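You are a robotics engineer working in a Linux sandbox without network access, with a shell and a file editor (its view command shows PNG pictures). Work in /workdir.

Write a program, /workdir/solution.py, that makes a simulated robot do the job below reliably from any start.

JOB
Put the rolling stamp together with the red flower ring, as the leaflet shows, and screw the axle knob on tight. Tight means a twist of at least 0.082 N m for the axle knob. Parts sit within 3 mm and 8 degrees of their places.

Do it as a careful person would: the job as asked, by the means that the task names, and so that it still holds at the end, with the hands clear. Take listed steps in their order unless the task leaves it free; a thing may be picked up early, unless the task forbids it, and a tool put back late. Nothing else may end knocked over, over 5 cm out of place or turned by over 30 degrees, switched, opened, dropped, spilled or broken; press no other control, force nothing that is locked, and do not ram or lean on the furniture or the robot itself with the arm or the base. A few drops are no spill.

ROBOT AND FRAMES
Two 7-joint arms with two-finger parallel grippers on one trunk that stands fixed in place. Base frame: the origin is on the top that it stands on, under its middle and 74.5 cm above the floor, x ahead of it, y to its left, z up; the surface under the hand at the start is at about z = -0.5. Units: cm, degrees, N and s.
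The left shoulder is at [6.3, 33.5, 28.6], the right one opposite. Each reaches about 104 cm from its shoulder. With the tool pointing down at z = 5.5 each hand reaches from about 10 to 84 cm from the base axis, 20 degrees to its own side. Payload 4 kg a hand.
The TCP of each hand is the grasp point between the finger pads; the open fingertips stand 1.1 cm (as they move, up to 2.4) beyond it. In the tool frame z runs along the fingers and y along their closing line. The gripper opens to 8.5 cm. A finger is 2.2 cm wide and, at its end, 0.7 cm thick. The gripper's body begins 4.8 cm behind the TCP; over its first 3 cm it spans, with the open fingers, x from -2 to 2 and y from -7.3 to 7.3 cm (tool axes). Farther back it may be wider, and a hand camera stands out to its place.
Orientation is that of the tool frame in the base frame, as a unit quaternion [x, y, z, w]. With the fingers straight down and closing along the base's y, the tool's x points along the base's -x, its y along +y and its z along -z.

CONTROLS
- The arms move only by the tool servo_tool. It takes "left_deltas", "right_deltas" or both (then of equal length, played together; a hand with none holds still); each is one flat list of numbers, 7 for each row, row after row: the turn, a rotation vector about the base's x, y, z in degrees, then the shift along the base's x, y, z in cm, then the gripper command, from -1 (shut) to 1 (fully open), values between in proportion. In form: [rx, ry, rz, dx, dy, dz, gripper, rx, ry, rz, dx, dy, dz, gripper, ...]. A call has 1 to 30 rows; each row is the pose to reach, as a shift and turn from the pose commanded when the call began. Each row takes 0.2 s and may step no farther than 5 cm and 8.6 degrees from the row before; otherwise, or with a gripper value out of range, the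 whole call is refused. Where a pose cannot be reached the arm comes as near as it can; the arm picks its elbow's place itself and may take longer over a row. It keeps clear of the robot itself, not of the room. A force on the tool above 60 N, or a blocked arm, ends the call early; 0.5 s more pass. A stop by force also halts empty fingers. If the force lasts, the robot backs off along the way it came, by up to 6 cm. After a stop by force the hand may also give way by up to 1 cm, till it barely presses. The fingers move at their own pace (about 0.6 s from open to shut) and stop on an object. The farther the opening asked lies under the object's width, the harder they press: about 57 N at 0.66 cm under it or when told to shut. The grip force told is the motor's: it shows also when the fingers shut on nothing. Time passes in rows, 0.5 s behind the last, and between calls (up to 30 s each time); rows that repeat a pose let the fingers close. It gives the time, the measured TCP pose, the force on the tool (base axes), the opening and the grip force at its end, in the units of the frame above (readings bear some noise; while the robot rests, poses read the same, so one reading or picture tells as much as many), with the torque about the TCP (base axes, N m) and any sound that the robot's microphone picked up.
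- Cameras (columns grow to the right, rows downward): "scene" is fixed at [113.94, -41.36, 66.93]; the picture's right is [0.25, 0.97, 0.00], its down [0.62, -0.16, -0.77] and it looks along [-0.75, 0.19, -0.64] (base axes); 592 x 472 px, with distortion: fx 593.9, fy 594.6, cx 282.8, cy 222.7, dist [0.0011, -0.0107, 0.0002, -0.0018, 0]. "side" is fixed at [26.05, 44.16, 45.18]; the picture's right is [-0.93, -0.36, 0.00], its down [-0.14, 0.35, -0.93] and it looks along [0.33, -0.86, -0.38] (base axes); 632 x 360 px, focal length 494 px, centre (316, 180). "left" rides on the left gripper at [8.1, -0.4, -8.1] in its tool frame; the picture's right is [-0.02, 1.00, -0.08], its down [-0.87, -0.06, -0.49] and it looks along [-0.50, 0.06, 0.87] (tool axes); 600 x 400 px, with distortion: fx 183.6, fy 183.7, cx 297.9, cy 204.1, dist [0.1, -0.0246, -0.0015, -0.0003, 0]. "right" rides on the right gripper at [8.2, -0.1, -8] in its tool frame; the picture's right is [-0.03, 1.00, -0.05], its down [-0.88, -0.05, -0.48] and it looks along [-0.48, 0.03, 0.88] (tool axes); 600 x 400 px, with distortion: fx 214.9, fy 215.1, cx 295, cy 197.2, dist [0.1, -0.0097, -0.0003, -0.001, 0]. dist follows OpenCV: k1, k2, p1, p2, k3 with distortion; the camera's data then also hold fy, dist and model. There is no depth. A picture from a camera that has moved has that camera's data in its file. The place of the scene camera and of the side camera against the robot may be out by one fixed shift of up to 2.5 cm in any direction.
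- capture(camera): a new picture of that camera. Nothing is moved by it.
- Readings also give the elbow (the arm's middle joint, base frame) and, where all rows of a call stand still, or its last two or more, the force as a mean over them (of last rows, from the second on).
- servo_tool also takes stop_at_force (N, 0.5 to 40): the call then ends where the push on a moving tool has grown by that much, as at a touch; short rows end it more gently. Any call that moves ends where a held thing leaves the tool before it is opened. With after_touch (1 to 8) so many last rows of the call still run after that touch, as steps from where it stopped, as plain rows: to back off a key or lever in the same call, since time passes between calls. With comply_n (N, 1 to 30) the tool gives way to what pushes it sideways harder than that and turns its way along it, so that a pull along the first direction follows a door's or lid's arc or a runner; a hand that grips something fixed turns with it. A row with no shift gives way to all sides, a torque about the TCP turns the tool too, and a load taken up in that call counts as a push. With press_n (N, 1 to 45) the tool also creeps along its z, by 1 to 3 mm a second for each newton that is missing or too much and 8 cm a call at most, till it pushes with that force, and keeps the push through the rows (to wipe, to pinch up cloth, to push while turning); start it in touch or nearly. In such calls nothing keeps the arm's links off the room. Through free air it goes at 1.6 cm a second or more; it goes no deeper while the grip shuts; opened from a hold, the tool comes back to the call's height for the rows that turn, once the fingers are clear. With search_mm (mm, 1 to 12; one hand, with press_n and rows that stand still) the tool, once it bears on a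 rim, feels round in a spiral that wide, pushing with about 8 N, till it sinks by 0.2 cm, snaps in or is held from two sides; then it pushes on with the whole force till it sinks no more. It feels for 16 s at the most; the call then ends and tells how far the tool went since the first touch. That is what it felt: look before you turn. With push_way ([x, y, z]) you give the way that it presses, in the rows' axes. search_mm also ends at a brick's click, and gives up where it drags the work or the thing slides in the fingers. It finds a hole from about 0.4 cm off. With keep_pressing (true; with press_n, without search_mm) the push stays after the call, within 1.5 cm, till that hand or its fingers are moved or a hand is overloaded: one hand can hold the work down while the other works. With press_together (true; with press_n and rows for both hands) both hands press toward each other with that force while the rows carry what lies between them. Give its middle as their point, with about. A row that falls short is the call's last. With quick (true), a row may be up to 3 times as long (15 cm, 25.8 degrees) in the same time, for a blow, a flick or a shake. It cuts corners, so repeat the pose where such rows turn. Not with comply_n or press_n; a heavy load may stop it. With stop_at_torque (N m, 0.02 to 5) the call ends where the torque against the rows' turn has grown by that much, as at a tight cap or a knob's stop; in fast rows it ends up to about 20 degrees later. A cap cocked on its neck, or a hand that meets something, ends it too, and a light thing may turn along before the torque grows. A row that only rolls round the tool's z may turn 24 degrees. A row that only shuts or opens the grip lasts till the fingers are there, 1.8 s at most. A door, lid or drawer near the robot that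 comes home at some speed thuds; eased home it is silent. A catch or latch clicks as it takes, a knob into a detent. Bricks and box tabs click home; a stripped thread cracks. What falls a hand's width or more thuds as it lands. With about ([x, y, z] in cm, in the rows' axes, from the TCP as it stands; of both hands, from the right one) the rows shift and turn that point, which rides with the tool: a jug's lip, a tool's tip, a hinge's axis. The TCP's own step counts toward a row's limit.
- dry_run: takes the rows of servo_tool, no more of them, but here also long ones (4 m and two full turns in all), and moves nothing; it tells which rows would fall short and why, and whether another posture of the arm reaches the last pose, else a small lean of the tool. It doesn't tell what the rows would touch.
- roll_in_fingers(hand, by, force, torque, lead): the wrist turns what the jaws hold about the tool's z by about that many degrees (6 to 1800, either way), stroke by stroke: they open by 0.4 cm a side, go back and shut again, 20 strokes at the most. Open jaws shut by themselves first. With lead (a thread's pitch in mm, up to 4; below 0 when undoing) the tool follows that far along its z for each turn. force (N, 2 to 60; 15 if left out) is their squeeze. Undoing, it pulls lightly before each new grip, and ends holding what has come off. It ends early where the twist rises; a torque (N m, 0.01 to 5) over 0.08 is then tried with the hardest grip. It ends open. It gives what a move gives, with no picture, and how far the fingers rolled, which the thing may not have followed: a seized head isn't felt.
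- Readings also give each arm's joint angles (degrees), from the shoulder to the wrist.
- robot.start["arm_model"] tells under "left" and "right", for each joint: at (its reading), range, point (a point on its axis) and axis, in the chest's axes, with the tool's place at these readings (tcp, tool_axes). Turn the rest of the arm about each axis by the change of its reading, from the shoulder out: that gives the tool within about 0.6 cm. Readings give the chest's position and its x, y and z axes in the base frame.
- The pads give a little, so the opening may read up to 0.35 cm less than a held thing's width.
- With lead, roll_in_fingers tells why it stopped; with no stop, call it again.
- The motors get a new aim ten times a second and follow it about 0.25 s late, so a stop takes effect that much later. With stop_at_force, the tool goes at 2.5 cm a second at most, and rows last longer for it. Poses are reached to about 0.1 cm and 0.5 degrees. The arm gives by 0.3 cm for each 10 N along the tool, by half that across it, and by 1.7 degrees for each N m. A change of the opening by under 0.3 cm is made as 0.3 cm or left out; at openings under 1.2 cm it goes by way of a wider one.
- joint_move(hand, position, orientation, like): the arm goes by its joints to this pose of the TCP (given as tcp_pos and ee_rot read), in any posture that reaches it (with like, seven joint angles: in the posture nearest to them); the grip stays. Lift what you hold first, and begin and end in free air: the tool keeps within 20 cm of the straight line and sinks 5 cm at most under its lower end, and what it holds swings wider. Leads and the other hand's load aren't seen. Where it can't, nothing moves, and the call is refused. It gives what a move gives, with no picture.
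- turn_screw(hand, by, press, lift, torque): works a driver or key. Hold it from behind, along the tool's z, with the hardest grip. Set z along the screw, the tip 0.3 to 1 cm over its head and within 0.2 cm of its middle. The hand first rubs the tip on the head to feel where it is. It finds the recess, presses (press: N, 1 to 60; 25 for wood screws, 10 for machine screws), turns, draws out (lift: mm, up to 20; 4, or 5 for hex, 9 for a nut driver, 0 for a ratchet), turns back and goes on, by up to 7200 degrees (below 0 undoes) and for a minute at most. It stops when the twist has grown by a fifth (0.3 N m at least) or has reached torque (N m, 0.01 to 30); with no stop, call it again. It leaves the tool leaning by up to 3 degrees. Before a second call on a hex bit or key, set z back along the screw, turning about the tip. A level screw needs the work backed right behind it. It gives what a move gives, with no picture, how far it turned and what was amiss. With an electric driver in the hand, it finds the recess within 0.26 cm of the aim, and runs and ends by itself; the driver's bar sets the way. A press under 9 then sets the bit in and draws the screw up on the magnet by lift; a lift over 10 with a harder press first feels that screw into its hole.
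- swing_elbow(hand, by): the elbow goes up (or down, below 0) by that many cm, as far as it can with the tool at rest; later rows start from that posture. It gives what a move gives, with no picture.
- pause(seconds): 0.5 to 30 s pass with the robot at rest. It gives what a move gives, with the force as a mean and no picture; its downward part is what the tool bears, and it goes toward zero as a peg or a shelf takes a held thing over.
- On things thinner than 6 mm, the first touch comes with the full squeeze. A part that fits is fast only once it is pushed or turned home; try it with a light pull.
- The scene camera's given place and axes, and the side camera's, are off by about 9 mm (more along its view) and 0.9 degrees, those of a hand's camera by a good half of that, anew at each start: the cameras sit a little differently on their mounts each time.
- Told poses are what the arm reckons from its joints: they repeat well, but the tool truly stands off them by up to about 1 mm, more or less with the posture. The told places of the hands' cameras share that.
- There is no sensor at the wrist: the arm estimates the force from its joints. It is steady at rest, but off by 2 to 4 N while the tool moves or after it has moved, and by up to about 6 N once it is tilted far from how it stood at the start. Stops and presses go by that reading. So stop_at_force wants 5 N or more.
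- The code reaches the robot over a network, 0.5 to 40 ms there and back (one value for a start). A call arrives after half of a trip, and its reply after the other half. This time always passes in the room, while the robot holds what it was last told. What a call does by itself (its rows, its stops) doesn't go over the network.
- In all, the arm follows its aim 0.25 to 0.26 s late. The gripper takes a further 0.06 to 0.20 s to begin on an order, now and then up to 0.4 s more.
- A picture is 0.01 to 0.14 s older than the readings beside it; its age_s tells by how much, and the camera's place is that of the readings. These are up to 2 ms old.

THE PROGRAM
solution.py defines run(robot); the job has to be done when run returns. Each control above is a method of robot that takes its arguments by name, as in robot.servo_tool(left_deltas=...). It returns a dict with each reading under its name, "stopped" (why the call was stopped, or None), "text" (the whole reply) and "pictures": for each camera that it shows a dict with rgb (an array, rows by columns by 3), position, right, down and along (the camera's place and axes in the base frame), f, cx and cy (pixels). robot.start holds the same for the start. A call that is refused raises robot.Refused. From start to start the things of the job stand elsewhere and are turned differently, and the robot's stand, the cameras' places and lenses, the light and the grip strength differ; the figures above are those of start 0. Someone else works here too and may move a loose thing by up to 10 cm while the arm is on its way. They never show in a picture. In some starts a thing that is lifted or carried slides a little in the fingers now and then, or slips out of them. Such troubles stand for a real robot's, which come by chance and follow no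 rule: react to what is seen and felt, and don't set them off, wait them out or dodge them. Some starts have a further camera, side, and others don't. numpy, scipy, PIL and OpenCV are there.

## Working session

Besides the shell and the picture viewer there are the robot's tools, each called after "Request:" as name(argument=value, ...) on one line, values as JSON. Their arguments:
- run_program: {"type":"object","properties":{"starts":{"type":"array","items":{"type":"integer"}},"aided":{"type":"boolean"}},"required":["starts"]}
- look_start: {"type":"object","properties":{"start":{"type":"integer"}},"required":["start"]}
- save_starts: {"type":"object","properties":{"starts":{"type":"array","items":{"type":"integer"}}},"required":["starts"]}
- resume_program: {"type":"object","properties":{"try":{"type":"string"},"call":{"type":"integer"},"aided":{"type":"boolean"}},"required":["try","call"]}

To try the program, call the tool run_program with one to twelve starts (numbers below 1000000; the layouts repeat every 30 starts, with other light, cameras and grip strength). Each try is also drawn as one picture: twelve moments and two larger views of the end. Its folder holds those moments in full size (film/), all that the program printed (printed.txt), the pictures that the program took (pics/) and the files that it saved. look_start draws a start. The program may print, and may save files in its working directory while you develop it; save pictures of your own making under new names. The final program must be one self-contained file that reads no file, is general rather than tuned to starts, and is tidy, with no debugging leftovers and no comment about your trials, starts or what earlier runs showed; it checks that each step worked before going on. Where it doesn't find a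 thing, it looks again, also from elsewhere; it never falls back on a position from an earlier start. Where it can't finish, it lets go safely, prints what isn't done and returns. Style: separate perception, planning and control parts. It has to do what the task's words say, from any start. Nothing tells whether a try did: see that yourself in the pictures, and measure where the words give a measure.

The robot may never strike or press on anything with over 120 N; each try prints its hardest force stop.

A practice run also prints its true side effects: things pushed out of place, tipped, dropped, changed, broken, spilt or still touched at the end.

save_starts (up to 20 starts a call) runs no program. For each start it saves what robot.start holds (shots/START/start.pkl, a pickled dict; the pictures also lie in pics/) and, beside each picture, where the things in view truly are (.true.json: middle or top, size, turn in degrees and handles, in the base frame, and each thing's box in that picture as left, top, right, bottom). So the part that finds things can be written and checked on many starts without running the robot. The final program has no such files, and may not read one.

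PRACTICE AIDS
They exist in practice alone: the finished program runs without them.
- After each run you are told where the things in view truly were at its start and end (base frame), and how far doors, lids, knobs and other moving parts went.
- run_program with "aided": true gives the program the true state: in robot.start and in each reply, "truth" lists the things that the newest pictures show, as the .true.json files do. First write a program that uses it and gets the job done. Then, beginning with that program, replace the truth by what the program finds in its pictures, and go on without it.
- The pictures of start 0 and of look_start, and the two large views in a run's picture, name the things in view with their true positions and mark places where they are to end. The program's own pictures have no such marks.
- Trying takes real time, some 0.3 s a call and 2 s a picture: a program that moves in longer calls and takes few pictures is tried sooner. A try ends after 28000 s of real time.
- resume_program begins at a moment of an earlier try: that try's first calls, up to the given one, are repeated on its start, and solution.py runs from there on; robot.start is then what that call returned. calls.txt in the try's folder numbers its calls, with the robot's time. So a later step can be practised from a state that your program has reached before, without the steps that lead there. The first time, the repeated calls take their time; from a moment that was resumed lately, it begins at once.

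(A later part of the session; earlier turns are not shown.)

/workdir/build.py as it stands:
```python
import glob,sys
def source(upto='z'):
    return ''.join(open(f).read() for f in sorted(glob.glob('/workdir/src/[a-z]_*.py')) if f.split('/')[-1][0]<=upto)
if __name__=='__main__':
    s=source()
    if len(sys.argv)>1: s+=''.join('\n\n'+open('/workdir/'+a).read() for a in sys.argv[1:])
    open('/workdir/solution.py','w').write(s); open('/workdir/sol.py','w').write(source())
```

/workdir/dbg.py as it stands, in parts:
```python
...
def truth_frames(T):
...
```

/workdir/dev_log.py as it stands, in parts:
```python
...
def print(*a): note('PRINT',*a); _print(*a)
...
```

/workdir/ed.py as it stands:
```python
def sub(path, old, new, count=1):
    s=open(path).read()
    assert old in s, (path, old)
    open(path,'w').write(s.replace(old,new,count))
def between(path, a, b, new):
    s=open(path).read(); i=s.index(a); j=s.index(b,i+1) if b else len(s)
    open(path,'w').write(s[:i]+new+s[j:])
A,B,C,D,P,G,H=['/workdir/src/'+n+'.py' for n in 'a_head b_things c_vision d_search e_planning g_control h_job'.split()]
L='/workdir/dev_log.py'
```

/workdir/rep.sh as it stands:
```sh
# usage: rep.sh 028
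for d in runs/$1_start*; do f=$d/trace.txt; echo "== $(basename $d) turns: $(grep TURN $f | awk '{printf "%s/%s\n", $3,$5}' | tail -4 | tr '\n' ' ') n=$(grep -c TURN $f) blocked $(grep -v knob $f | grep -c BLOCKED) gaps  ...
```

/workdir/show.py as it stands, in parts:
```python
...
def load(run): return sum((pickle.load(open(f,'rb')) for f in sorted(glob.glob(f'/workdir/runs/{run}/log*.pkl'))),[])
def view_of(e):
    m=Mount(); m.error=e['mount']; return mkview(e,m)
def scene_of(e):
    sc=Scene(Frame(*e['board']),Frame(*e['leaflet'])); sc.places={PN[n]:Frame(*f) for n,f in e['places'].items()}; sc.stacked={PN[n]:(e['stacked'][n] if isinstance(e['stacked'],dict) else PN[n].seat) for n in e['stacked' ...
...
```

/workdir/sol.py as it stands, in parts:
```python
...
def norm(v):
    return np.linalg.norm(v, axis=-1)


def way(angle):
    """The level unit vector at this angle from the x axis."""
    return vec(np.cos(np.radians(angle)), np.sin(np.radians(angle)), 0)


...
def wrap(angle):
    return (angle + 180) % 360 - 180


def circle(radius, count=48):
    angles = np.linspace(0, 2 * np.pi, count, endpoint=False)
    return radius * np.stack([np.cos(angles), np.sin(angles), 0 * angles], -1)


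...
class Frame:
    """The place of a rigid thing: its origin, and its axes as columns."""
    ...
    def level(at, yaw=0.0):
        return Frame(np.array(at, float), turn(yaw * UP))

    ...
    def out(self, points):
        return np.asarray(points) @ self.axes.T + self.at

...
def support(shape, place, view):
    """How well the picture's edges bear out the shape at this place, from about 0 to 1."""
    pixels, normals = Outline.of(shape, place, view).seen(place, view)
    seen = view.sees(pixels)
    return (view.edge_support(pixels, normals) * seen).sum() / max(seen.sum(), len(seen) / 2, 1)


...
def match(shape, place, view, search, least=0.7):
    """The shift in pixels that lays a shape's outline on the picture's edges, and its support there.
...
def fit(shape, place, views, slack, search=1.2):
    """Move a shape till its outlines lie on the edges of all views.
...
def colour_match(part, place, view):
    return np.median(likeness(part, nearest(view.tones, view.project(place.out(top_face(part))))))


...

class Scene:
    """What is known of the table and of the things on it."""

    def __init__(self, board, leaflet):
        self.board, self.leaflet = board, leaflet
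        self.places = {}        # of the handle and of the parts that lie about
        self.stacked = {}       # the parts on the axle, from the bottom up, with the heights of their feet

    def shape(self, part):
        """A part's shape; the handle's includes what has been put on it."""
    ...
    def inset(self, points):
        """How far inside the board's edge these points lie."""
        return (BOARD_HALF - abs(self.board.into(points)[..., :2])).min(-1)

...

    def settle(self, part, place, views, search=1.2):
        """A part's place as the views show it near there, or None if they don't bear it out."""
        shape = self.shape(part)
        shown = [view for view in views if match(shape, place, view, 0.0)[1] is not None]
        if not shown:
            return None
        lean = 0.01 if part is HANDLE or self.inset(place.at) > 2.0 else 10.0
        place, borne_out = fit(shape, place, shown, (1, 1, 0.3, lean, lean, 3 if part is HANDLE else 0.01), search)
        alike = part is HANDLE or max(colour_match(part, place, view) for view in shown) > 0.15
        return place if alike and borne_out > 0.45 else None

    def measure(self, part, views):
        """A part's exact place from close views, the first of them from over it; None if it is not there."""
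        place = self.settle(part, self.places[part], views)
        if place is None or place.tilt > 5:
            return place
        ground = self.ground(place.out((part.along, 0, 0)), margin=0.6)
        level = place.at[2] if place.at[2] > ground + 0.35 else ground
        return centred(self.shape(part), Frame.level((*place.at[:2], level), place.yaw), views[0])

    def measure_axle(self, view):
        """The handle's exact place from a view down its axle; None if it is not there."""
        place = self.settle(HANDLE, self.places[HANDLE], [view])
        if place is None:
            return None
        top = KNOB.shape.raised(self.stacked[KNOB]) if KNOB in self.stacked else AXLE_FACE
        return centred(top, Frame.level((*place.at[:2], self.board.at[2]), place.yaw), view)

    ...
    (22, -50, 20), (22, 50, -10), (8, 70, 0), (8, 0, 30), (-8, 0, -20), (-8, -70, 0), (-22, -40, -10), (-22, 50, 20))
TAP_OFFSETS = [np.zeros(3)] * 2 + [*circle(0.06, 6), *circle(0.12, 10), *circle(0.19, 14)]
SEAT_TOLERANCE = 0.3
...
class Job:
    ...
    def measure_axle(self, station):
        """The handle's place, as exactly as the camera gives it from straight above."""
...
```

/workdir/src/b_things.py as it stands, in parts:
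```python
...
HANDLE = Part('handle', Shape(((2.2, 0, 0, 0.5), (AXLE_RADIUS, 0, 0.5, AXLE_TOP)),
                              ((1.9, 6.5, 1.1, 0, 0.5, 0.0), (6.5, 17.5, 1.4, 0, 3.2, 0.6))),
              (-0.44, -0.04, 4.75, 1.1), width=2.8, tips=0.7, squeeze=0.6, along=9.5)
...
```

```bash
cd /workdir && export OMP_NUM_THREADS=1 && python - <<'E'
from ed import *
sub(D,'''class Scene:
''','''def turned_to_fit(shape, place, views):
    """The place, turned about its upright till the shape's outline fits the views best."""
    turns = (place @ Frame.level((0, 0, 0), by) for by in np.arange(-40, 40.1, 0.5))
    return max(turns, key=lambda turned: sum(support(shape, turned, view) for view in views))


class Scene:
''')
between(D,"    def settle(","    def measure(",'''    def settle(self, part, place, views):
        """A part's place as the views show it near there, or None if they don't bear it out."""
        shape, least = self.shape(part), 0.4 if part is HANDLE else 0.7
        shown = [view for view in views if match(shape, place, view, 0.0, least)[1] is not None]
        if not shown:
            return None
        if part is HANDLE:
            place, _ = fit(shape, place, shown, (1, 1, 0.3, 0.01, 0.01, 3))
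            place, borne_out = fit(shape, turned_to_fit(shape, place, shown), shown, (1, 1, 0.3, 0.01, 0.01, 3))
            return place if borne_out > 0.42 else None
        lean = 0.01 if self.inset(place.at) > 2.0 else 10.0
        place, borne_out = fit(shape, place, shown, (1, 1, 0.3, lean, lean, 0.01))
        alike = max(colour_match(part, place, view) for view in shown)
        return place if borne_out > 0.42 and alike > 0.15 else None

''')
sub(H,"*circle(0.19, 14)]","*circle(0.19, 14), *circle(0.27, 18)]")
E
python build.py dev_log.py; cat > t20.py <<'E'
# handle measurement with wrong start yaw
from show import *
import time
rng=np.random.default_rng(1)
for d in sorted(glob.glob('runs/030_*'))[int(sys.argv[1])::2]:
    run=d.split('/')[1]; out=[]; t=time.time()
    E=[e for e in load(run) if 'measure_axle' in e['stack'] and 'roller handle' in e['truth']][:14]
    for e in E:
        sc=scene_of(e); v=view_of(e); pl=sc.places[HANDLE]; F=truth_frames(e['truth'])['roller handle']
        sc.places[HANDLE]=Frame.level(pl.at+rng.uniform(0,.8)*way(rng.uniform(0,360)),pl.yaw+rng.uniform(-25,25))
        q=sc.measure_axle(v)
        out.append('None' if q is None else '%.1f/%.2f'%(wrap(q.yaw-F.yaw),norm((q.at-F.at)[:2])))
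    print(run,' '.join(out),'%.1fs'%((time.time()-t)/len(E)))
E
(python t20.py 0 > o0.txt 2>&1 &  python t20.py 1 > o1.txt 2>&1; wait); cat o0.txt o1.txt
```

```text
030_start6 -0.2/0.08 -0.3/0.08 -0.4/0.07 -0.2/0.09 -0.2/0.13 -0.2/0.11 -0.2/0.11 -0.4/0.09 -0.3/0.12 -0.3/0.13 -0.4/0.12 -0.6/0.16 -0.1/0.21 -0.4/0.14 0.9s
030_start70 0.2/0.10 0.2/0.09 0.3/0.09 0.2/0.10 0.3/0.08 0.2/0.07 0.3/0.09 0.2/0.08 0.4/0.10 0.5/0.11 0.3/0.08 0.2/0.06 0.2/0.09 0.2/0.07 0.3s
030_start74 0.4/0.21 0.6/0.26 0.5/0.24 -0.5/0.17 -0.4/0.17 -0.4/0.17 -0.5/0.16 -0.6/0.10 -0.7/0.11 -0.2/0.19 -0.2/0.18 0.3/0.23 -0.6/0.11 0.2/0.15 0.8s
030_start77 -0.1/0.06 0.5/0.01 0.3/0.01 0.4/0.04 0.3/0.02 -0.2/0.06 0.1/0.07 0.6/0.08 0.5/0.07 -0.5/0.08 0.6/0.09 0.2/0.05 0.3/0.05 0.3/0.07 0.9s
030_start79 0.4/0.11 0.3/0.15 0.3/0.18 0.4/0.11 0.4/0.13 0.4/0.13 0.2/0.19 0.4/0.12 0.4/0.15 0.3/0.15 0.3/0.20 0.4/0.12 0.4/0.16 0.3/0.13 0.3s
030_start81 0.2/0.06 -0.0/0.07 -0.5/0.06 -0.0/0.07 0.1/0.05 -0.1/0.03 -0.1/0.04 0.1/0.03 0.2/0.04 0.3/0.01 0.3/0.01 0.3/0.08 0.4/0.10 0.4/0.05 0.7s
030_start65 -0.0/0.16 0.2/0.10 0.1/0.10 0.4/0.09 0.4/0.09 0.6/0.12 0.6/0.11 -0.5/0.04 -0.5/0.05 -0.5/0.10 -0.4/0.12 0.5/0.19 -0.2/0.06 -0.4/0.10 0.8s
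030_start73 -0.3/0.10 -0.4/0.10 -0.4/0.09 -0.4/0.11 -0.3/0.12 -0.6/0.11 -0.3/0.09 -0.4/0.09 -0.4/0.10 -0.1/0.10 0.0/0.04 0.9/0.11 -0.1/0.13 0.3/0.13 0.9s
030_start75 0.5/0.13 0.1/0.15 -0.2/0.12 0.4/0.14 -0.1/0.13 -0.0/0.14 0.5/0.16 0.6/0.18 0.5/0.16 0.4/0.17 0.4/0.15 0.8/0.16 0.0/0.14 -0.0/0.13 0.7s
030_start78 0.1/0.13 0.0/0.13 0.0/0.08 -0.0/0.10 -0.0/0.08 -0.1/0.09 -0.1/0.07 -0.1/0.09 -0.0/0.09 -0.2/0.06 -0.4/0.06 0.1/0.13 0.1/0.14 -0.1/0.06 0.8s
030_start80 0.3/0.07 0.2/0.07 0.2/0.05 0.2/0.05 0.3/0.09 0.2/0.05 0.2/0.02 0.2/0.05 0.4/0.06 0.2/0.05 0.2/0.07 0.3/0.04 0.3/0.08 0.2/0.05 0.3s
030_start82 -0.8/0.13 -0.3/0.12 -0.3/0.12 -0.4/0.02 -0.2/0.08 -0.4/0.11 -0.1/0.10 -0.1/0.11 0.0/0.04 0.0/0.09 0.0/0.08 0.7/0.06 -0.4/0.10 0.4/0.09 0.8s
```

Request:
run_program(starts=[70,79,80,83,84,85,86,87,88,89,91,93], aided=true)

```text
start 70: the program ran to its end; ended at 543 s after 286 calls; force stops 0; side effects: none; picture: runs/031_start70/film.png
truly, at the start (base frame, cm): roller handle middle [46.0, -15.2, 3.3], turned 22.0 degrees; spacer middle [65.6, -30.7, 0.5], turned 28.0 degrees; roller drum middle [65.1, -20.9, 1.5], turned -79.0 degrees; flower ring middle [45.2, -34.1, 1.3], turned -94.0 degrees; side disc middle [30.6, -22.3, 0.6], turned 168.0 degrees; axle knob middle [71.1, -37.7, 0.6], turned 122.0 degrees; rolling stamp leaflet middle [32.3, -48.9, 12.6], turned 134.0 degrees; project board middle [53.5, -27.2, -0.4], turned 140.0 degrees; dot ring middle [62.1, -43.5, 1.3], turned 140.0 degrees
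truly, at the end (base frame, cm): roller handle middle [44.3, -15.2, 3.3], turned 38.0 degrees; spacer middle [38.2, -19.9, 1.0], turned 68.0 degrees; roller drum middle [38.2, -19.9, 3.0], turned -60.0 degrees; flower ring middle [38.2, -19.9, 3.2], turned -60.0 degrees; side disc middle [38.2, -19.9, 5.2], turned -115.0 degrees; axle knob middle [38.2, -19.9, 6.5], turned 166.0 degrees; rolling stamp leaflet middle [32.3, -48.9, 12.6], turned 134.0 degrees; project board middle [53.5, -27.2, -0.4], turned 140.0 degrees; dot ring middle [62.1, -43.5, 1.3], turned 140.0 degrees
the right hand did not arrive (stopped in row 14 (right hand): the held thing left the tool; the commanded pose is now the measured one); trying again
the side disc is not on the axle; trying again
The stamp is put together and its axle knob is tight.
calls 286 pics 56 clock 542.8 real 1053

start 79: the program ran to its end; ended at 404 s after 243 calls; force stops 0; side effects: none; picture: runs/031_start79/film.png
truly, at the start (base frame, cm): roller handle middle [40.4, 22.1, 3.4], turned -31.0 degrees; spacer middle [54.9, 9.3, 0.6], turned -73.0 degrees; roller drum middle [20.7, 28.0, 1.6], turned 122.0 degrees; flower ring middle [65.3, 23.8, 1.4], turned 58.0 degrees; side disc middle [22.2, 9.3, 0.7], turned 150.0 degrees; axle knob middle [68.9, 16.8, 0.7], turned 127.0 degrees; rolling stamp leaflet middle [36.9, -11.5, 12.6], turned 170.0 degrees; project board middle [47.6, 19.3, -0.3], turned 178.0 degrees; dot ring middle [64.4, 11.8, 1.4], turned 178.0 degrees
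truly, at the end (base frame, cm): roller handle middle [45.8, 16.9, 3.4], turned -41.0 degrees; spacer middle [40.1, 21.9, 1.1], turned -48.0 degrees; roller drum middle [40.0, 21.9, 3.1], turned 138.0 degrees; flower ring middle [40.1, 22.0, 3.3], turned 65.0 degrees; side disc middle [48.6, 10.5, 2.4], turned 124.0 degrees; axle knob middle [68.9, 16.8, 0.7], turned 127.0 degrees; rolling stamp leaflet middle [36.9, -11.5, 12.6], turned 170.0 degrees; project board middle [47.6, 19.3, -0.3], turned 178.0 degrees
the handle has been moved; trying again
the handle has been moved; trying again
the fingers met something beside the handle; trying again
the handle has been moved; trying again
the fingers met something beside the handle; trying again
the handle has been moved; trying again
the fingers met something beside the handle; trying again
the handle has been moved; trying again
the fingers met something beside the handle; trying again
the handle has been moved; trying again
the fingers met something beside the handle; trying again
the handle has been moved; trying again
the fingers met something beside the handle; trying again
the side disc is out of reach; trying again
the side disc is out of reach. Not done: putting on the side disc, putting on the axle knob, screwing the axle knob tight.
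calls 243 pics 61 clock 404.2 real 604

start 80: the program ran to its end; ended at 521 s after 276 calls; force stops 0; side effects: none; picture: runs/031_start80/film.png
truly, at the start (base frame, cm): roller handle middle [50.9, -27.2, 3.4], turned 21.0 degrees; spacer middle [55.8, -41.2, 0.6], turned -162.0 degrees; roller drum middle [39.8, -14.2, 1.6], turned -178.0 degrees; flower ring middle [70.5, -36.4, 1.4], turned -145.0 degrees; side disc middle [45.1, -10.2, 0.5], turned -60.0 degrees; axle knob middle [37.1, -36.1, 0.7], turned -113.0 degrees; rolling stamp leaflet middle [29.3, -52.4, 12.6], turned 131.0 degrees; dot ring middle [56.7, -49.4, 1.4], turned 137.0 degrees; project board middle [49.1, -32.7, -0.3], turned 137.0 degrees
truly, at the end (base frame, cm): roller handle middle [45.1, -24.0, 3.4], turned 50.0 degrees; spacer middle [40.1, -29.8, 1.1], turned -127.0 degrees; roller drum middle [40.2, -29.9, 3.1], turned 177.0 degrees; flower ring middle [40.2, -29.8, 3.3], turned -120.0 degrees; side disc middle [40.1, -29.8, 5.3], turned -129.0 degrees; axle knob middle [40.1, -29.9, 6.6], turned -156.0 degrees; rolling stamp leaflet middle [29.3, -52.4, 12.6], turned 131.0 degrees; project board middle [49.1, -32.7, -0.3], turned 137.0 degrees; dot ring middle [56.7, -49.4, 1.4], turned 137.0 degrees
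The stamp is put together and its axle knob is tight.
calls 276 pics 55 clock 520.6 real 977

start 83: the program ran to its end; ended at 526 s after 279 calls; force stops 0; side effects: none; picture: runs/031_start83/film.png
truly, at the start (base frame, cm): roller handle middle [46.7, 45.0, 3.4], turned 99.0 degrees; spacer middle [50.5, 52.1, 0.5], turned 18.0 degrees; roller drum middle [27.3, 38.9, 1.6], turned 88.0 degrees; flower ring middle [61.8, 62.6, 1.3], turned -36.0 degrees; side disc middle [55.5, 35.9, 0.6], turned -66.0 degrees; axle knob middle [21.1, 30.0, 0.7], turned 90.0 degrees; dot ring middle [63.8, 42.8, 1.3], turned -150.0 degrees; project board middle [45.6, 40.3, -0.3], turned -150.0 degrees; rolling stamp leaflet middle [64.5, 16.4, 12.6], turned -157.0 degrees
truly, at the end (base frame, cm): roller handle middle [42.5, 31.0, 3.4], turned -130.0 degrees; roller drum middle [47.3, 36.8, 3.1], turned 122.0 degrees; flower ring middle [47.2, 36.8, 3.2], turned -43.0 degrees; side disc middle [47.3, 36.8, 5.2], turned -47.0 degrees; axle knob middle [47.3, 36.8, 6.5], turned 133.0 degrees; project board middle [45.6, 40.3, -0.3], turned -150.0 degrees; dot ring middle [63.8, 42.8, 1.3], turned -150.0 degrees
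The stamp is put together and its axle knob is tight.
calls 279 pics 52 clock 525.8 real 1056

start 84: the program ran to its end; ended at 551 s after 287 calls; force stops 0; side effects: none; picture: runs/031_start84/film.png
truly, at the start (base frame, cm): roller handle middle [62.0, -36.2, 3.1], turned -155.0 degrees; spacer middle [69.1, -38.5, 0.3], turned 158.0 degrees; roller drum middle [74.0, -43.4, 1.3], turned -19.0 degrees; flower ring middle [51.2, -15.9, 1.1], turned 11.0 degrees; side disc middle [40.6, -37.5, 0.4], turned 42.0 degrees; axle knob middle [36.5, -8.2, 0.4], turned 119.0 degrees; rolling stamp leaflet middle [28.3, -52.4, 12.3], turned 129.0 degrees; dot ring middle [55.5, -48.5, 1.1], turned 132.0 degrees; project board middle [49.4, -31.2, -0.6], turned 132.0 degrees
truly, at the end (base frame, cm): roller handle middle [54.4, -32.5, 3.1], turned 69.0 degrees; spacer middle [51.7, -39.6, 0.8], turned 173.0 degrees; roller drum middle [51.6, -39.6, 2.8], turned -15.0 degrees; flower ring middle [51.7, -39.7, 3.0], turned 1.0 degrees; side disc middle [51.6, -39.6, 5.0], turned 60.0 degrees; axle knob middle [51.6, -39.6, 6.3], turned 92.0 degrees; rolling stamp leaflet middle [28.3, -52.4, 12.3], turned 129.0 degrees; dot ring middle [55.5, -48.5, 1.1], turned 132.0 degrees; project board middle [49.4, -31.2, -0.6], turned 132.0 degrees
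The stamp is put together and its axle knob is tight.
calls 287 pics 57 clock 550.5 real 1100

start 85: the program ran to its end; ended at 601 s after 318 calls; force stops 0; side effects: none; picture: runs/031_start85/film.png
truly, at the start (base frame, cm): roller handle middle [66.1, 36.1, 3.8], turned 133.0 degrees; spacer middle [50.5, 38.0, 0.9], turned 114.0 degrees; roller drum middle [49.8, 17.5, 2.0], turned 38.0 degrees; flower ring middle [38.4, 34.5, 1.7], turned -147.0 degrees; side disc middle [27.9, 22.2, 1.0], turned -156.0 degrees; axle knob middle [43.5, 24.5, 1.1], turned 31.0 degrees; rolling stamp leaflet middle [40.9, -6.5, 13.0], turned -164.0 degrees; project board middle [46.8, 25.1, 0.1], turned -172.0 degrees; dot ring middle [64.6, 20.7, 1.7], turned -172.0 degrees
truly, at the end (base frame, cm): roller handle middle [62.6, 29.9, 3.8], turned -179.0 degrees; spacer middle [70.3, 30.0, 1.4], turned 120.0 degrees; roller drum middle [70.3, 30.1, 3.5], turned 68.0 degrees; flower ring middle [70.3, 30.1, 3.6], turned -133.0 degrees; side disc middle [70.3, 30.1, 5.6], turned -107.0 degrees; axle knob middle [70.2, 30.0, 7.0], turned 58.0 degrees; rolling stamp leaflet middle [40.9, -6.5, 13.0], turned -164.0 degrees
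the drum has slid in the fingers; trying again
the flower ring has slid in the fingers; trying again
The stamp is put together and its axle knob is tight.
calls 318 pics 62 clock 601.5 real 1255

start 86: the program ran to its end; ended at 527 s after 279 calls; force stops 0; side effects: none; picture: runs/031_start86/film.png
truly, at the start (base frame, cm): roller handle middle [59.7, 24.0, 3.9], turned 19.0 degrees; spacer middle [63.4, 4.2, 1.0], turned 78.0 degrees; roller drum middle [44.4, 25.8, 2.1], turned -131.0 degrees; flower ring middle [86.1, 5.8, 1.9], turned -157.0 degrees; side disc middle [38.5, 9.6, 1.1], turned -28.0 degrees; axle knob middle [81.1, 16.6, 1.2], turned 156.0 degrees; rolling stamp leaflet middle [57.1, -17.7, 13.1], turned -168.0 degrees
truly, at the end (base frame, cm): roller handle middle [54.2, 14.9, 3.9], turned -73.0 degrees; spacer middle [52.0, 22.2, 1.5], turned 114.0 degrees; roller drum middle [52.0, 22.2, 3.6], turned -116.0 degrees; flower ring middle [52.0, 22.2, 3.8], turned -147.0 degrees; side disc middle [51.9, 22.2, 5.7], turned 12.0 degrees; axle knob middle [52.0, 22.2, 7.1], turned 175.0 degrees; rolling stamp leaflet middle [57.1, -17.7, 13.1], turned -168.0 degrees
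The stamp is put together and its axle knob is tight.
calls 279 pics 52 clock 527.0 real 1040

start 87: the program ran to its end; ended at 530 s after 279 calls; force stops 0; side effects: none; picture: runs/031_start87/film.png
truly, at the start (base frame, cm): roller handle middle [43.0, 23.7, 3.9], turned -24.0 degrees; spacer middle [75.0, 23.2, 1.0], turned -119.0 degrees; roller drum middle [61.7, 21.8, 2.1], turned -34.0 degrees; flower ring middle [25.4, 25.3, 1.9], turned 140.0 degrees; side disc middle [26.7, 10.0, 1.1], turned -81.0 degrees; axle knob middle [63.3, 27.5, 1.2], turned 64.0 degrees; rolling stamp leaflet middle [47.7, -12.2, 13.1], turned -167.0 degrees; project board middle [48.7, 19.0, 0.2], turned -172.0 degrees; dot ring middle [66.5, 14.4, 1.9], turned -172.0 degrees
truly, at the end (base frame, cm): roller handle middle [42.5, 22.3, 3.9], turned -41.0 degrees; spacer middle [36.7, 27.3, 1.5], turned -99.0 degrees; roller drum middle [36.6, 27.2, 3.6], turned -17.0 degrees; flower ring middle [36.6, 27.3, 3.8], turned 163.0 degrees; side disc middle [36.7, 27.2, 5.7], turned -34.0 degrees; axle knob middle [36.7, 27.3, 7.1], turned 88.0 degrees; rolling stamp leaflet middle [47.7, -12.2, 13.1], turned -167.0 degrees
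The stamp is put together and its axle knob is tight.
calls 279 pics 50 clock 530.0 real 1097

start 88: the program ran to its end; ended at 529 s after 271 calls; force stops 0; side effects: none; picture: runs/031_start88/film.png
truly, at the start (base frame, cm): roller handle middle [41.6, 33.7, 3.8], turned 160.0 degrees; spacer middle [64.6, 41.5, 0.9], turned 62.0 degrees; roller drum middle [64.9, 29.1, 2.0], turned -134.0 degrees; flower ring middle [44.4, 18.7, 1.8], turned 136.0 degrees; side disc middle [52.4, 24.5, 1.0], turned -174.0 degrees; axle knob middle [25.4, 22.8, 1.1], turned -152.0 degrees; rolling stamp leaflet middle [46.2, -4.3, 13.0], turned -172.0 degrees; project board middle [50.1, 29.1, 0.1], turned -179.0 degrees; dot ring middle [67.2, 22.4, 1.8], turned -179.0 degrees
truly, at the end (base frame, cm): roller handle middle [40.2, 27.3, 3.8], turned -155.0 degrees; spacer middle [47.1, 30.5, 1.4], turned 34.0 degrees; roller drum middle [47.1, 30.5, 3.5], turned -119.0 degrees; flower ring middle [47.1, 30.5, 3.7], turned 137.0 degrees; side disc middle [47.1, 30.5, 5.6], turned 178.0 degrees; axle knob middle [47.1, 30.5, 7.0], turned -127.0 degrees; rolling stamp leaflet middle [46.2, -4.3, 13.0], turned -172.0 degrees; project board middle [50.1, 29.1, 0.1], turned -179.0 degrees
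The stamp is put together and its axle knob is tight.
calls 271 pics 50 clock 528.8 real 1177

start 89: the program ran to its end; ended at 499 s after 316 calls; force stops 0; side effects: none; picture: runs/031_start89/film.png
truly, at the start (base frame, cm): roller handle middle [47.2, 12.8, 3.8], turned 151.0 degrees; spacer middle [64.1, 3.6, 1.0], turned -172.0 degrees; roller drum middle [82.5, 13.8, 2.0], turned -172.0 degrees; flower ring middle [34.3, 27.4, 1.8], turned 110.0 degrees; side disc middle [51.2, 25.9, 1.1], turned 69.0 degrees; axle knob middle [67.8, 26.6, 1.1], turned 89.0 degrees; rolling stamp leaflet middle [52.1, -16.6, 13.0], turned -170.0 degrees; project board middle [59.6, 14.8, 0.1], turned 173.0 degrees; dot ring middle [75.6, 5.7, 1.8], turned 173.0 degrees
truly, at the end (base frame, cm): roller handle middle [45.0, 10.8, 3.8], turned 164.0 degrees; spacer middle [52.4, 8.6, 1.5], turned 133.0 degrees; roller drum middle [52.4, 8.6, 3.5], turned 111.0 degrees; flower ring middle [51.7, 8.4, 5.7], turned 66.0 degrees; side disc middle [52.0, 19.2, 1.1], turned 54.0 degrees; axle knob middle [67.8, 26.6, 1.1], turned 89.0 degrees; rolling stamp leaflet middle [52.1, -16.6, 13.0], turned -170.0 degrees
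the flower ring has slid in the fingers; trying again
the flower ring is no longer in the fingers; trying again
the side disc does not go on; trying again
the side disc does not go on; trying again
the side disc does not go on; trying again
the side disc does not go on; trying again
the side disc does not go on; trying again
the left hand did not arrive (stopped in row 4 (left hand): the held thing left the tool; the commanded pose is now the measured one); trying again
the side disc is not on the axle; trying again
the side disc does not go on. Not done: putting on the side disc, putting on the axle knob, screwing the axle knob tight.
calls 316 pics 81 clock 499.1 real 699

start 91: the program ran to its end; ended at 606 s after 316 calls; force stops 0; side effects: none; picture: runs/031_start91/film.png
truly, at the start (base frame, cm): roller handle middle [55.0, -21.0, 3.9], turned -35.0 degrees; spacer middle [69.5, -9.8, 0.7], turned 68.0 degrees; roller drum middle [88.3, -22.8, 2.1], turned 16.0 degrees; flower ring middle [56.0, -6.7, 1.9], turned -5.0 degrees; side disc middle [40.8, -5.6, 1.2], turned 160.0 degrees; axle knob middle [51.1, 0.6, 1.2], turned -49.0 degrees; rolling stamp leaflet middle [45.9, -44.2, 13.1], turned 149.0 degrees; project board middle [60.5, -20.5, 0.2], turned 148.0 degrees; dot ring middle [71.2, -35.4, 1.9], turned 148.0 degrees
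truly, at the end (base frame, cm): roller handle middle [41.5, -17.3, 3.9], turned 174.0 degrees; spacer middle [49.1, -18.0, 1.6], turned 58.0 degrees; roller drum middle [49.1, -18.1, 3.6], turned 55.0 degrees; flower ring middle [49.1, -18.1, 3.8], turned 10.0 degrees; side disc middle [49.0, -18.1, 5.8], turned 165.0 degrees; axle knob middle [49.1, -18.1, 7.1], turned -39.0 degrees; rolling stamp leaflet middle [45.9, -44.2, 13.1], turned 149.0 degrees; project board middle [60.6, -20.4, 0.2], turned 148.0 degrees; dot ring middle [71.2, -35.4, 1.9], turned 148.0 degrees
The stamp is put together and its axle knob is tight.
calls 316 pics 57 clock 606.3 real 1303

start 93: the program ran to its end; ended at 547 s after 285 calls; force stops 0; side effects: none; picture: runs/031_start93/film.png
truly, at the start (base frame, cm): roller handle middle [40.8, 49.2, 3.2], turned -108.0 degrees; spacer middle [52.5, 39.4, 0.4], turned 163.0 degrees; roller drum middle [53.2, 59.1, 1.4], turned 58.0 degrees; flower ring middle [16.4, 38.3, 1.2], turned -14.0 degrees; side disc middle [28.0, 31.7, 0.5], turned 61.0 degrees; axle knob middle [19.2, 45.8, 0.5], turned 59.0 degrees; project board middle [42.4, 47.7, -0.5], turned -151.0 degrees; dot ring middle [60.7, 49.7, 1.2], turned -151.0 degrees; rolling stamp leaflet middle [63.0, 23.2, 12.4], turned -147.0 degrees
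truly, at the end (base frame, cm): roller handle middle [34.0, 44.8, 3.2], turned -112.0 degrees; spacer middle [36.9, 51.9, 0.9], turned -149.0 degrees; roller drum middle [36.9, 51.9, 2.9], turned 76.0 degrees; flower ring middle [37.0, 51.9, 3.1], turned 9.0 degrees; side disc middle [36.9, 51.9, 5.1], turned 82.0 degrees; axle knob middle [36.9, 51.9, 6.4], turned 73.0 degrees; project board middle [42.4, 47.7, -0.5], turned -151.0 degrees; dot ring middle [60.7, 49.7, 1.2], turned -151.0 degrees
The stamp is put together and its axle knob is tight.
calls 285 pics 53 clock 546.9 real 1139
```

```bash
cd /workdir && export OMP_NUM_THREADS=1 && bash rep.sh 031; grep -n -m1 -B16 -A48 "handle has been moved" runs/031_start79/trace.txt | cut -c1-210 | sed 's/stopped in row/stop/; s/the force on the tool changed.*/force/; s/np.float64//; s/array//g'
```

```text
== 031_start70 turns: 0/5.97 0/5.92 1/5.87 1/5.87  n=16 blocked 0 gaps -0.00 0.02 0.02 -0.67 -0.02 -0.01 0.01  minelbow 45.3 lifts 0 1
== 031_start79 turns:  n=0 blocked 1 gaps 0.00 -0.01 0.02  minelbow 48.1 lifts 1 0
== 031_start80 turns: 0/5.97 0/5.92 1/5.90 1/5.90  n=16 blocked 0 gaps -0.01 -0.00 0.01 -0.02 -0.01 -0.02  minelbow 44.6 lifts 1 0
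== 031_start83 turns: 0/5.97 0/5.92 1/5.90 1/5.90  n=16 blocked 0 gaps 0.02 0.01 0.04 0.00 0.02 0.01  minelbow 49.61 lifts 2 0
== 031_start84 turns: 0/5.97 0/5.92 1/5.90 1/5.90  n=16 blocked 0 gaps -0.01 0.01 0.06 0.01 0.01 -0.02  minelbow 36.49 lifts 1 0
== 031_start85 turns: 0/5.97 0/5.92 1/5.90 1/5.90  n=16 blocked 0 gaps 0.05 0.04 0.09 0.04 0.03 0.03  minelbow 39.6 lifts 14 0
== 031_start86 turns: 0/5.97 0/5.92 1/5.90 1/5.90  n=16 blocked 1 gaps -0.05 -0.04 -0.01 -0.02 -0.04 -0.04  minelbow 39.8 lifts 1 0
== 031_start87 turns: 1/5.89 0/5.89 1/5.88 1/5.88  n=18 blocked 0 gaps 0.02 0.04 0.06 0.02 0.01 0.04  minelbow 42.39 lifts 2 0
== 031_start88 turns: 0/5.97 0/5.92 1/5.88 1/5.88  n=16 blocked 0 gaps 0.05 0.04 0.08 0.05 0.03 0.03  minelbow 46.9 lifts 2 0
== 031_start89 turns:  n=0 blocked 6 gaps -0.06 -0.05 0.99 -0.12 1.74 1.63 0.77  minelbow 41.49 lifts 0 0
== 031_start91 turns: 1/5.90 0/5.89 0/5.84 1/5.84  n=20 blocked 0 gaps -0.02 0.00 0.04 -0.02 -0.02 0.06  minelbow 45.0 lifts 1 0
== 031_start93 turns: 0/5.92 0/5.87 0/5.82 1/5.82  n=17 blocked 0 gaps 0.00 0.01 0.03 -0.02 -0.01 0.08  minelbow 51.0 lifts 4 0
126-101 l t 199.4 ['ease_ring', 'set_jaws'] [38.27, 20.98, 7.68] F [-0.1, 1.1, 0.7] T 0.03 el 65.72 w 5.28 56.9  
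127-102 l t 200.5 ['ease_ring', 'set_jaws'] [38.27, 20.98, 7.67] F [0.0, 1.2, 0.6] T 0.01 el 65.72 w 5.28 29.9  
128-103 l t 201.4 ['mount', 'thread_on'] [38.27, 20.97, 7.74] F [0.1, 0.6, -0.1] T -0.01 el 65.69 w 5.28 29.9  
129-104 l t 203.3 ['mount', 'thread_on'] [38.32, 21.0, 7.39] F [-0.5, 1.0, -0.1] T -0.1 el 65.52 w 5.28 30.3 stop 7 (left hand): force
130-   TAP flower ring BLOCKED [0.023 0.059 4.537] [-0.5  1.  -0.1]
131-105 l t 204.2 ['mount', 'thread_on'] [38.27, 21.07, 7.71] F [-0.1, 2.0, -0.4] T -0.06 el 65.8 w 5.28 29.8  
132-106 l t 206.5 ['mount', 'thread_on'] [38.27, 21.07, 6.85] F [-0.3, -0.1, 0.9] T -0.05 el 65.31 w 5.28 30.1  
133-   TAP flower ring ok [ 2.000e-03 -2.000e-02  3.996e+00] [-0.3 -0.1  0.9]
134-107 l t 208.7 ['mount', 'thread_on'] [38.25, 21.01, 4.82] F [-0.7, 2.0, -0.4] T -0.09 el 64.3 w 5.28 29.8  
135-108 l t 210.0 ['release', 'set_jaws'] [38.25, 21.01, 4.82] F [-0.7, 2.1, -0.5] T -0.07 el 64.3 w 6.4 0.1  
136-109 l t 210.9 ['release', 'rise'] [38.17, 21.05, 6.29] F [-0.1, -0.4, -2.7] T -0.06 el 65.1 w 6.4 0.1  
137-110 l t 212.0 ['release', 'rise'] [38.22, 21.07, 12.0] F [-0.2, 0.6, -2.6] T -0.11 el 67.58 w 6.4 0.0  
138-111 l t 213.8 ['look_from', 'travel'] [30.07, 21.81, 15.67] F [1.0, 0.9, -0.5] T -0.02 el 70.19 w 6.4 0.1  
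139-112 pic ['mount', 'sits', 'measure_axle', 'look_from']
140-   axle (([38.26, 21.07, -0.  ]), (-12.1), ([-0.06,  0.02, -0.1 ]))
141-113 l t 216.0 ['release', 'set_jaws'] [30.07, 21.8, 15.67] F [1.0, 0.9, -0.5] T 0.01 el 70.19 w 7.48 0.0  
142:PRINT the handle has been moved; trying again
143-114 l t 218.5 ['look_from', 'travel'] [39.47, 20.81, 15.67] F [-0.3, 1.6, -0.5] T -0.07 el 68.42 w 4.4 0.2  
144-115 pic ['station', 'take', 'locate', 'look_from']
145-116 l t 220.3 ['look_from', 'travel'] [47.54, 19.09, 10.5] F [-0.9, 2.1, 0.3] T -0.1 el 63.9 w 4.4 0.1  
146-117 pic ['station', 'take', 'locate', 'look_from']
147-   measure handle (([38.33, 21.03, -0.  ]), 0, ([ 0.01, -0.02, -0.1 ]))
148-118 l t 223.8 ['station', 'take'] [46.35, 15.94, 4.56] F [-0.4, 1.4, 0.1] T 0.01 el 61.4 w 4.4 0.1  
149-119 l t 225.5 ['station', 'take'] [46.42, 15.95, 3.06] F [-1.0, 1.2, 1.8] T 0.02 el 60.49 w 4.4 0.1  
150-120 l t 227.0 ['close_on', 'set_jaws'] [46.37, 15.96, 3.08] F [-0.6, 1.2, 1.9] T -0.03 el 60.6 w 2.79 34.0  
151-121 l t 228.7 ['put_down', 'travel'] [46.11, 14.47, 6.1] F [-0.3, 0.3, -2.8] T -0.19 el 62.19 w 2.79 34.0  
152-122 l t 231.5 ['station', 'put_down'] [46.16, 14.52, 3.1] F [0.2, 0.5, -0.4] T -0.05 el 60.49 w 2.79 33.6  
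153-123 l t 232.8 ['release', 'set_jaws'] [46.16, 14.52, 3.1] F [-0.1, 0.9, 0.9] T -0.05 el 60.49 w 3.92 0.0  
154-124 l t 233.7 ['release', 'rise'] [46.19, 14.46, 4.6] F [-0.6, 0.6, -1.0] T -0.19 el 61.3 w 3.92 0.1  
155-125 l t 235.0 ['release', 'rise'] [46.1, 14.48, 11.99] F [-0.7, 1.9, -2.7] T -0.21 el 64.71 w 3.92 0.1  
156-126 l t 237.4 ['look_from', 'travel'] [30.97, 20.21, 15.7] F [0.2, 1.2, -1.3] T -0.06 el 70.01 w 3.92 0.1  
157-127 pic ['mount', 'sits', 'measure_axle', 'look_from']
158-   axle (([39.05, 20.94, -0.  ]), (-10.0), ([-0.06,  0.02, -0.1 ]))
159-128 l t 240.0 ['release', 'set_jaws'] [30.97, 20.21, 15.68] F [0.4, 1.2, -0.9] T -0.05 el 70.01 w 5.04 0.1  
160-PRINT the handle has been moved; trying again
161-129 l t 242.2 ['look_from', 'travel'] [40.29, 20.72, 15.69] F [-1.4, 1.4, -1.3] T -0.18 el 68.1 w 4.44 0.2  
162-130 pic ['station', 'take', 'locate', 'look_from']
163-131 l t 243.9 ['look_from', 'travel'] [48.4, 19.35, 10.51] F [-1.0, 1.1, 0.5] T -0.03 el 63.59 w 4.44 0.0  
164-132 pic ['station', 'take', 'locate', 'look_from']
165-   measure handle (([39.08, 20.93, -0.  ]), 0, ([-0.03,  0.01, -0.1 ]))
166-133 l t 247.5 ['station', 'take'] [45.85, 14.21, 4.95] F [-3.1, -1.5, 10.1] T -0.05 el 61.59 w 4.64 3.7  
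167-134 l t 248.6 ['station', 'take'] [45.68, 14.0, 4.84] F [-1.5, -0.2, 2.9] T -0.11 el 61.51 w 4.69 5.4 stop 3 (left hand): force
168-135 l t 249.7 ['release', 'set_jaws'] [45.72, 14.13, 4.72] F [-1.3, 0.6, 0.4] T 0.02 el 61.4 w 5.76 0.1  
169-136 l t 250.6 ['release', 'rise'] [45.8, 14.06, 6.27] F [-0.2, 0.9, -1.6] T -0.17 el 62.2 w 5.76 0.0  
170-137 l t 251.7 ['release', 'rise'] [45.76, 14.14, 11.88] F [-1.0, 0.0, 0.0] T -0.1 el 64.7 w 5.76 0.0  
171-PRINT the fingers met something beside the handle; trying again
172-138 l t 254.4 ['look_from', 'travel'] [30.99, 20.31, 15.53] F [2.0, 0.2, -2.8] T -0.1 el 69.99 w 5.76 0.1  
173-139 pic ['mount', 'sits', 'measure_axle', 'look_from']
174-   axle (([39.09, 21.02, -0.  ]), (-11.1), ([-0.02, -0.  , -0.1 ]))
175-140 l t 256.7 ['release', 'set_jaws'] [31.0, 20.31, 15.52] F [1.8, 0.2, -2.7] T -0.12 el 69.99 w 6.89 0.0  
176-PRINT the handle has been moved; trying again
177-141 l t 258.8 ['look_from', 'travel'] [40.45, 20.86, 15.53] F [-1.9, 1.7, 0.1] T -0.19 el 68.1 w 4.49 0.0  
178-142 pic ['station', 'take', 'locate', 'look_from']
179-143 l t 260.6 ['look_from', 'travel'] [48.5, 19.29, 10.38] F [0.3, 0.7, -1.3] T -0.08 el 63.5 w 4.49 0.0  
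180-144 pic ['station', 'take', 'locate', 'look_from']
181-   measure handle (([39.11, 21.07, -0.  ]), 0, ([-0.01,  0.05, -0.1 ]))
182-145 l t 264.2 ['station', 'take'] [45.91, 14.26, 4.88] F [-5.4, -4.6, 11.4] T 0.09 el 61.6 w 4.69 5.6  
183-146 l t 265.3 ['station', 'take'] [46.21, 14.61, 4.81] F [-0.2, 0.7, 2.8] T -0.17 el 61.5 w 4.55 0.4 stop 3 (left hand): force
184-147 l t 266.4 ['release', 'set_jaws'] [46.12, 14.73, 4.74] F [0.0, 0.6, -1.3] T -0.05 el 61.49 w 5.63 0.1  
185-148 l t 267.3 ['release', 'rise'] [46.11, 14.73, 6.28] F [0.8, 0.5, -0.3] T -0.16 el 62.2 w 5.63 0.0  
186-149 l t 268.4 ['release', 'rise'] [46.17, 14.76, 12.0] F [0.0, 0.5, -1.2] T -0.13 el 64.69 w 5.63 0.1  
187-PRINT the fingers met something beside the handle; trying again
188-150 l t 270.7 ['look_from', 'travel'] [30.83, 21.9, 15.56] F [-0.3, 0.5, -0.5] T -0.03 el 70.11 w 5.63 0.1  
189-151 pic ['mount', 'sits', 'measure_axle', 'look_from']
190-   axle (([39.07, 21.02, -0.  ]), (-5.5), ([-0.07, -0.  , -0.1 ]))
```

```bash
cd /workdir && export OMP_NUM_THREADS=1 && python show.py 031_start79 112 132; grep -E "hold side|taken side|measure side|thud|axle \(" runs/031_start79/trace.txt | tail -12 | cut -c1-200;  tail -12 runs/031_start79/trace.txt | cut -c1-200
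```

```text
   measure side disc (array([22.16,  9.28, -0.  ]), 0, array([-0.04, -0.02, -0.1 ]))
   taken side disc [1.14 0.13] true (array([ 0.04,  0.08, -0.1 ]), 0)
   hold side disc [0.083 0.    2.86 ] px [-0.31  0.31] None true (array([ 0.06,  0.06, -0.  ]), 0)
   axle (array([39.51, 21.41, -0.  ]), np.float64(-4.0), array([-0.12, -0.01, -0.1 ]))
   measure side disc (array([53.72, 28.6 , -0.  ]), 0, array([-0.08, -0.1 , -0.1 ]))
   taken side disc [0.89 0.37] true (array([ 0.07,  0.  , -0.1 ]), 0)
   hold side disc [-0.019  0.     2.82 ] px [-0.04  0.77] None true (array([ 0.04,  0.02, -0.06]), 0)
   axle (array([39.65, 21.56, -0.  ]), np.float64(-2.8), array([-0.07,  0.04, -0.1 ]))
   measure side disc (array([53.78, 28.66, -0.  ]), 0, array([-0.12, -0.04, -0.1 ]))
   taken side disc [ 0.6  -0.54] true (array([ 0.11,  0.02, -0.1 ]), 0)
   hold side disc [0.113 0.    2.83 ] px [0.17 0.11] None true (array([0.05, 0.02, 0.02]), 0)
   axle (array([39.68, 21.73, -0.  ]), np.float64(-6.2), array([-0.05,  0.01, -0.1 ]))
   measure handle (array([39.68, 21.75, -0.  ]), 0, array([-0.05,  0.03, -0.1 ]))
236 l t 393.3 ['station', 'take'] [46.56, 15.19, 4.98] F [-4.6, -1.4, 7.9] T -0.1 el 61.49 w 4.6 3.6  
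237 l t 394.5 ['station', 'take'] [46.57, 15.05, 4.87] F [-0.8, 0.8, 3.5] T -0.02 el 61.4 w 4.6 10.0 stopped in row 3 (left hand): the force on the tool changed by as much 
238 l t 396.0 ['release', 'set_jaws'] [46.65, 15.09, 4.8] F [0.3, 0.5, 4.5] T -0.21 el 61.48 w 5.83 0.5  
239 l t 396.9 ['release', 'rise'] [46.57, 15.13, 6.22] F [0.0, 1.4, -2.1] T -0.14 el 62.3 w 5.72 0.1  
240 l t 398.1 ['release', 'rise'] [46.61, 15.14, 11.86] F [-1.5, 0.8, -1.3] T -0.05 el 64.69 w 5.72 0.0  
PRINT the fingers met something beside the handle; trying again
241 l t 399.6 ['release', 'set_jaws'] [46.6, 15.15, 11.86] F [-1.4, 0.8, -1.5] T -0.05 el 64.69 w 6.84 0.1  
PRINT the side disc is out of reach; trying again
242 l t 401.1 ['release', 'set_jaws'] [46.6, 15.15, 11.85] F [-1.6, 0.6, -1.4] T -0.02 el 64.69 w 7.92 0.1  
PRINT the side disc is out of reach. Not done: putting on the side disc, putting on the axle knob, screwing the axle knob tight.
243 l t 404.2 ['_run_code', 'travel'] [37.35, 46.41, 33.87] F [0.6, 0.5, -0.9] T -0.23 el 70.49 w 7.92 0.1  
```

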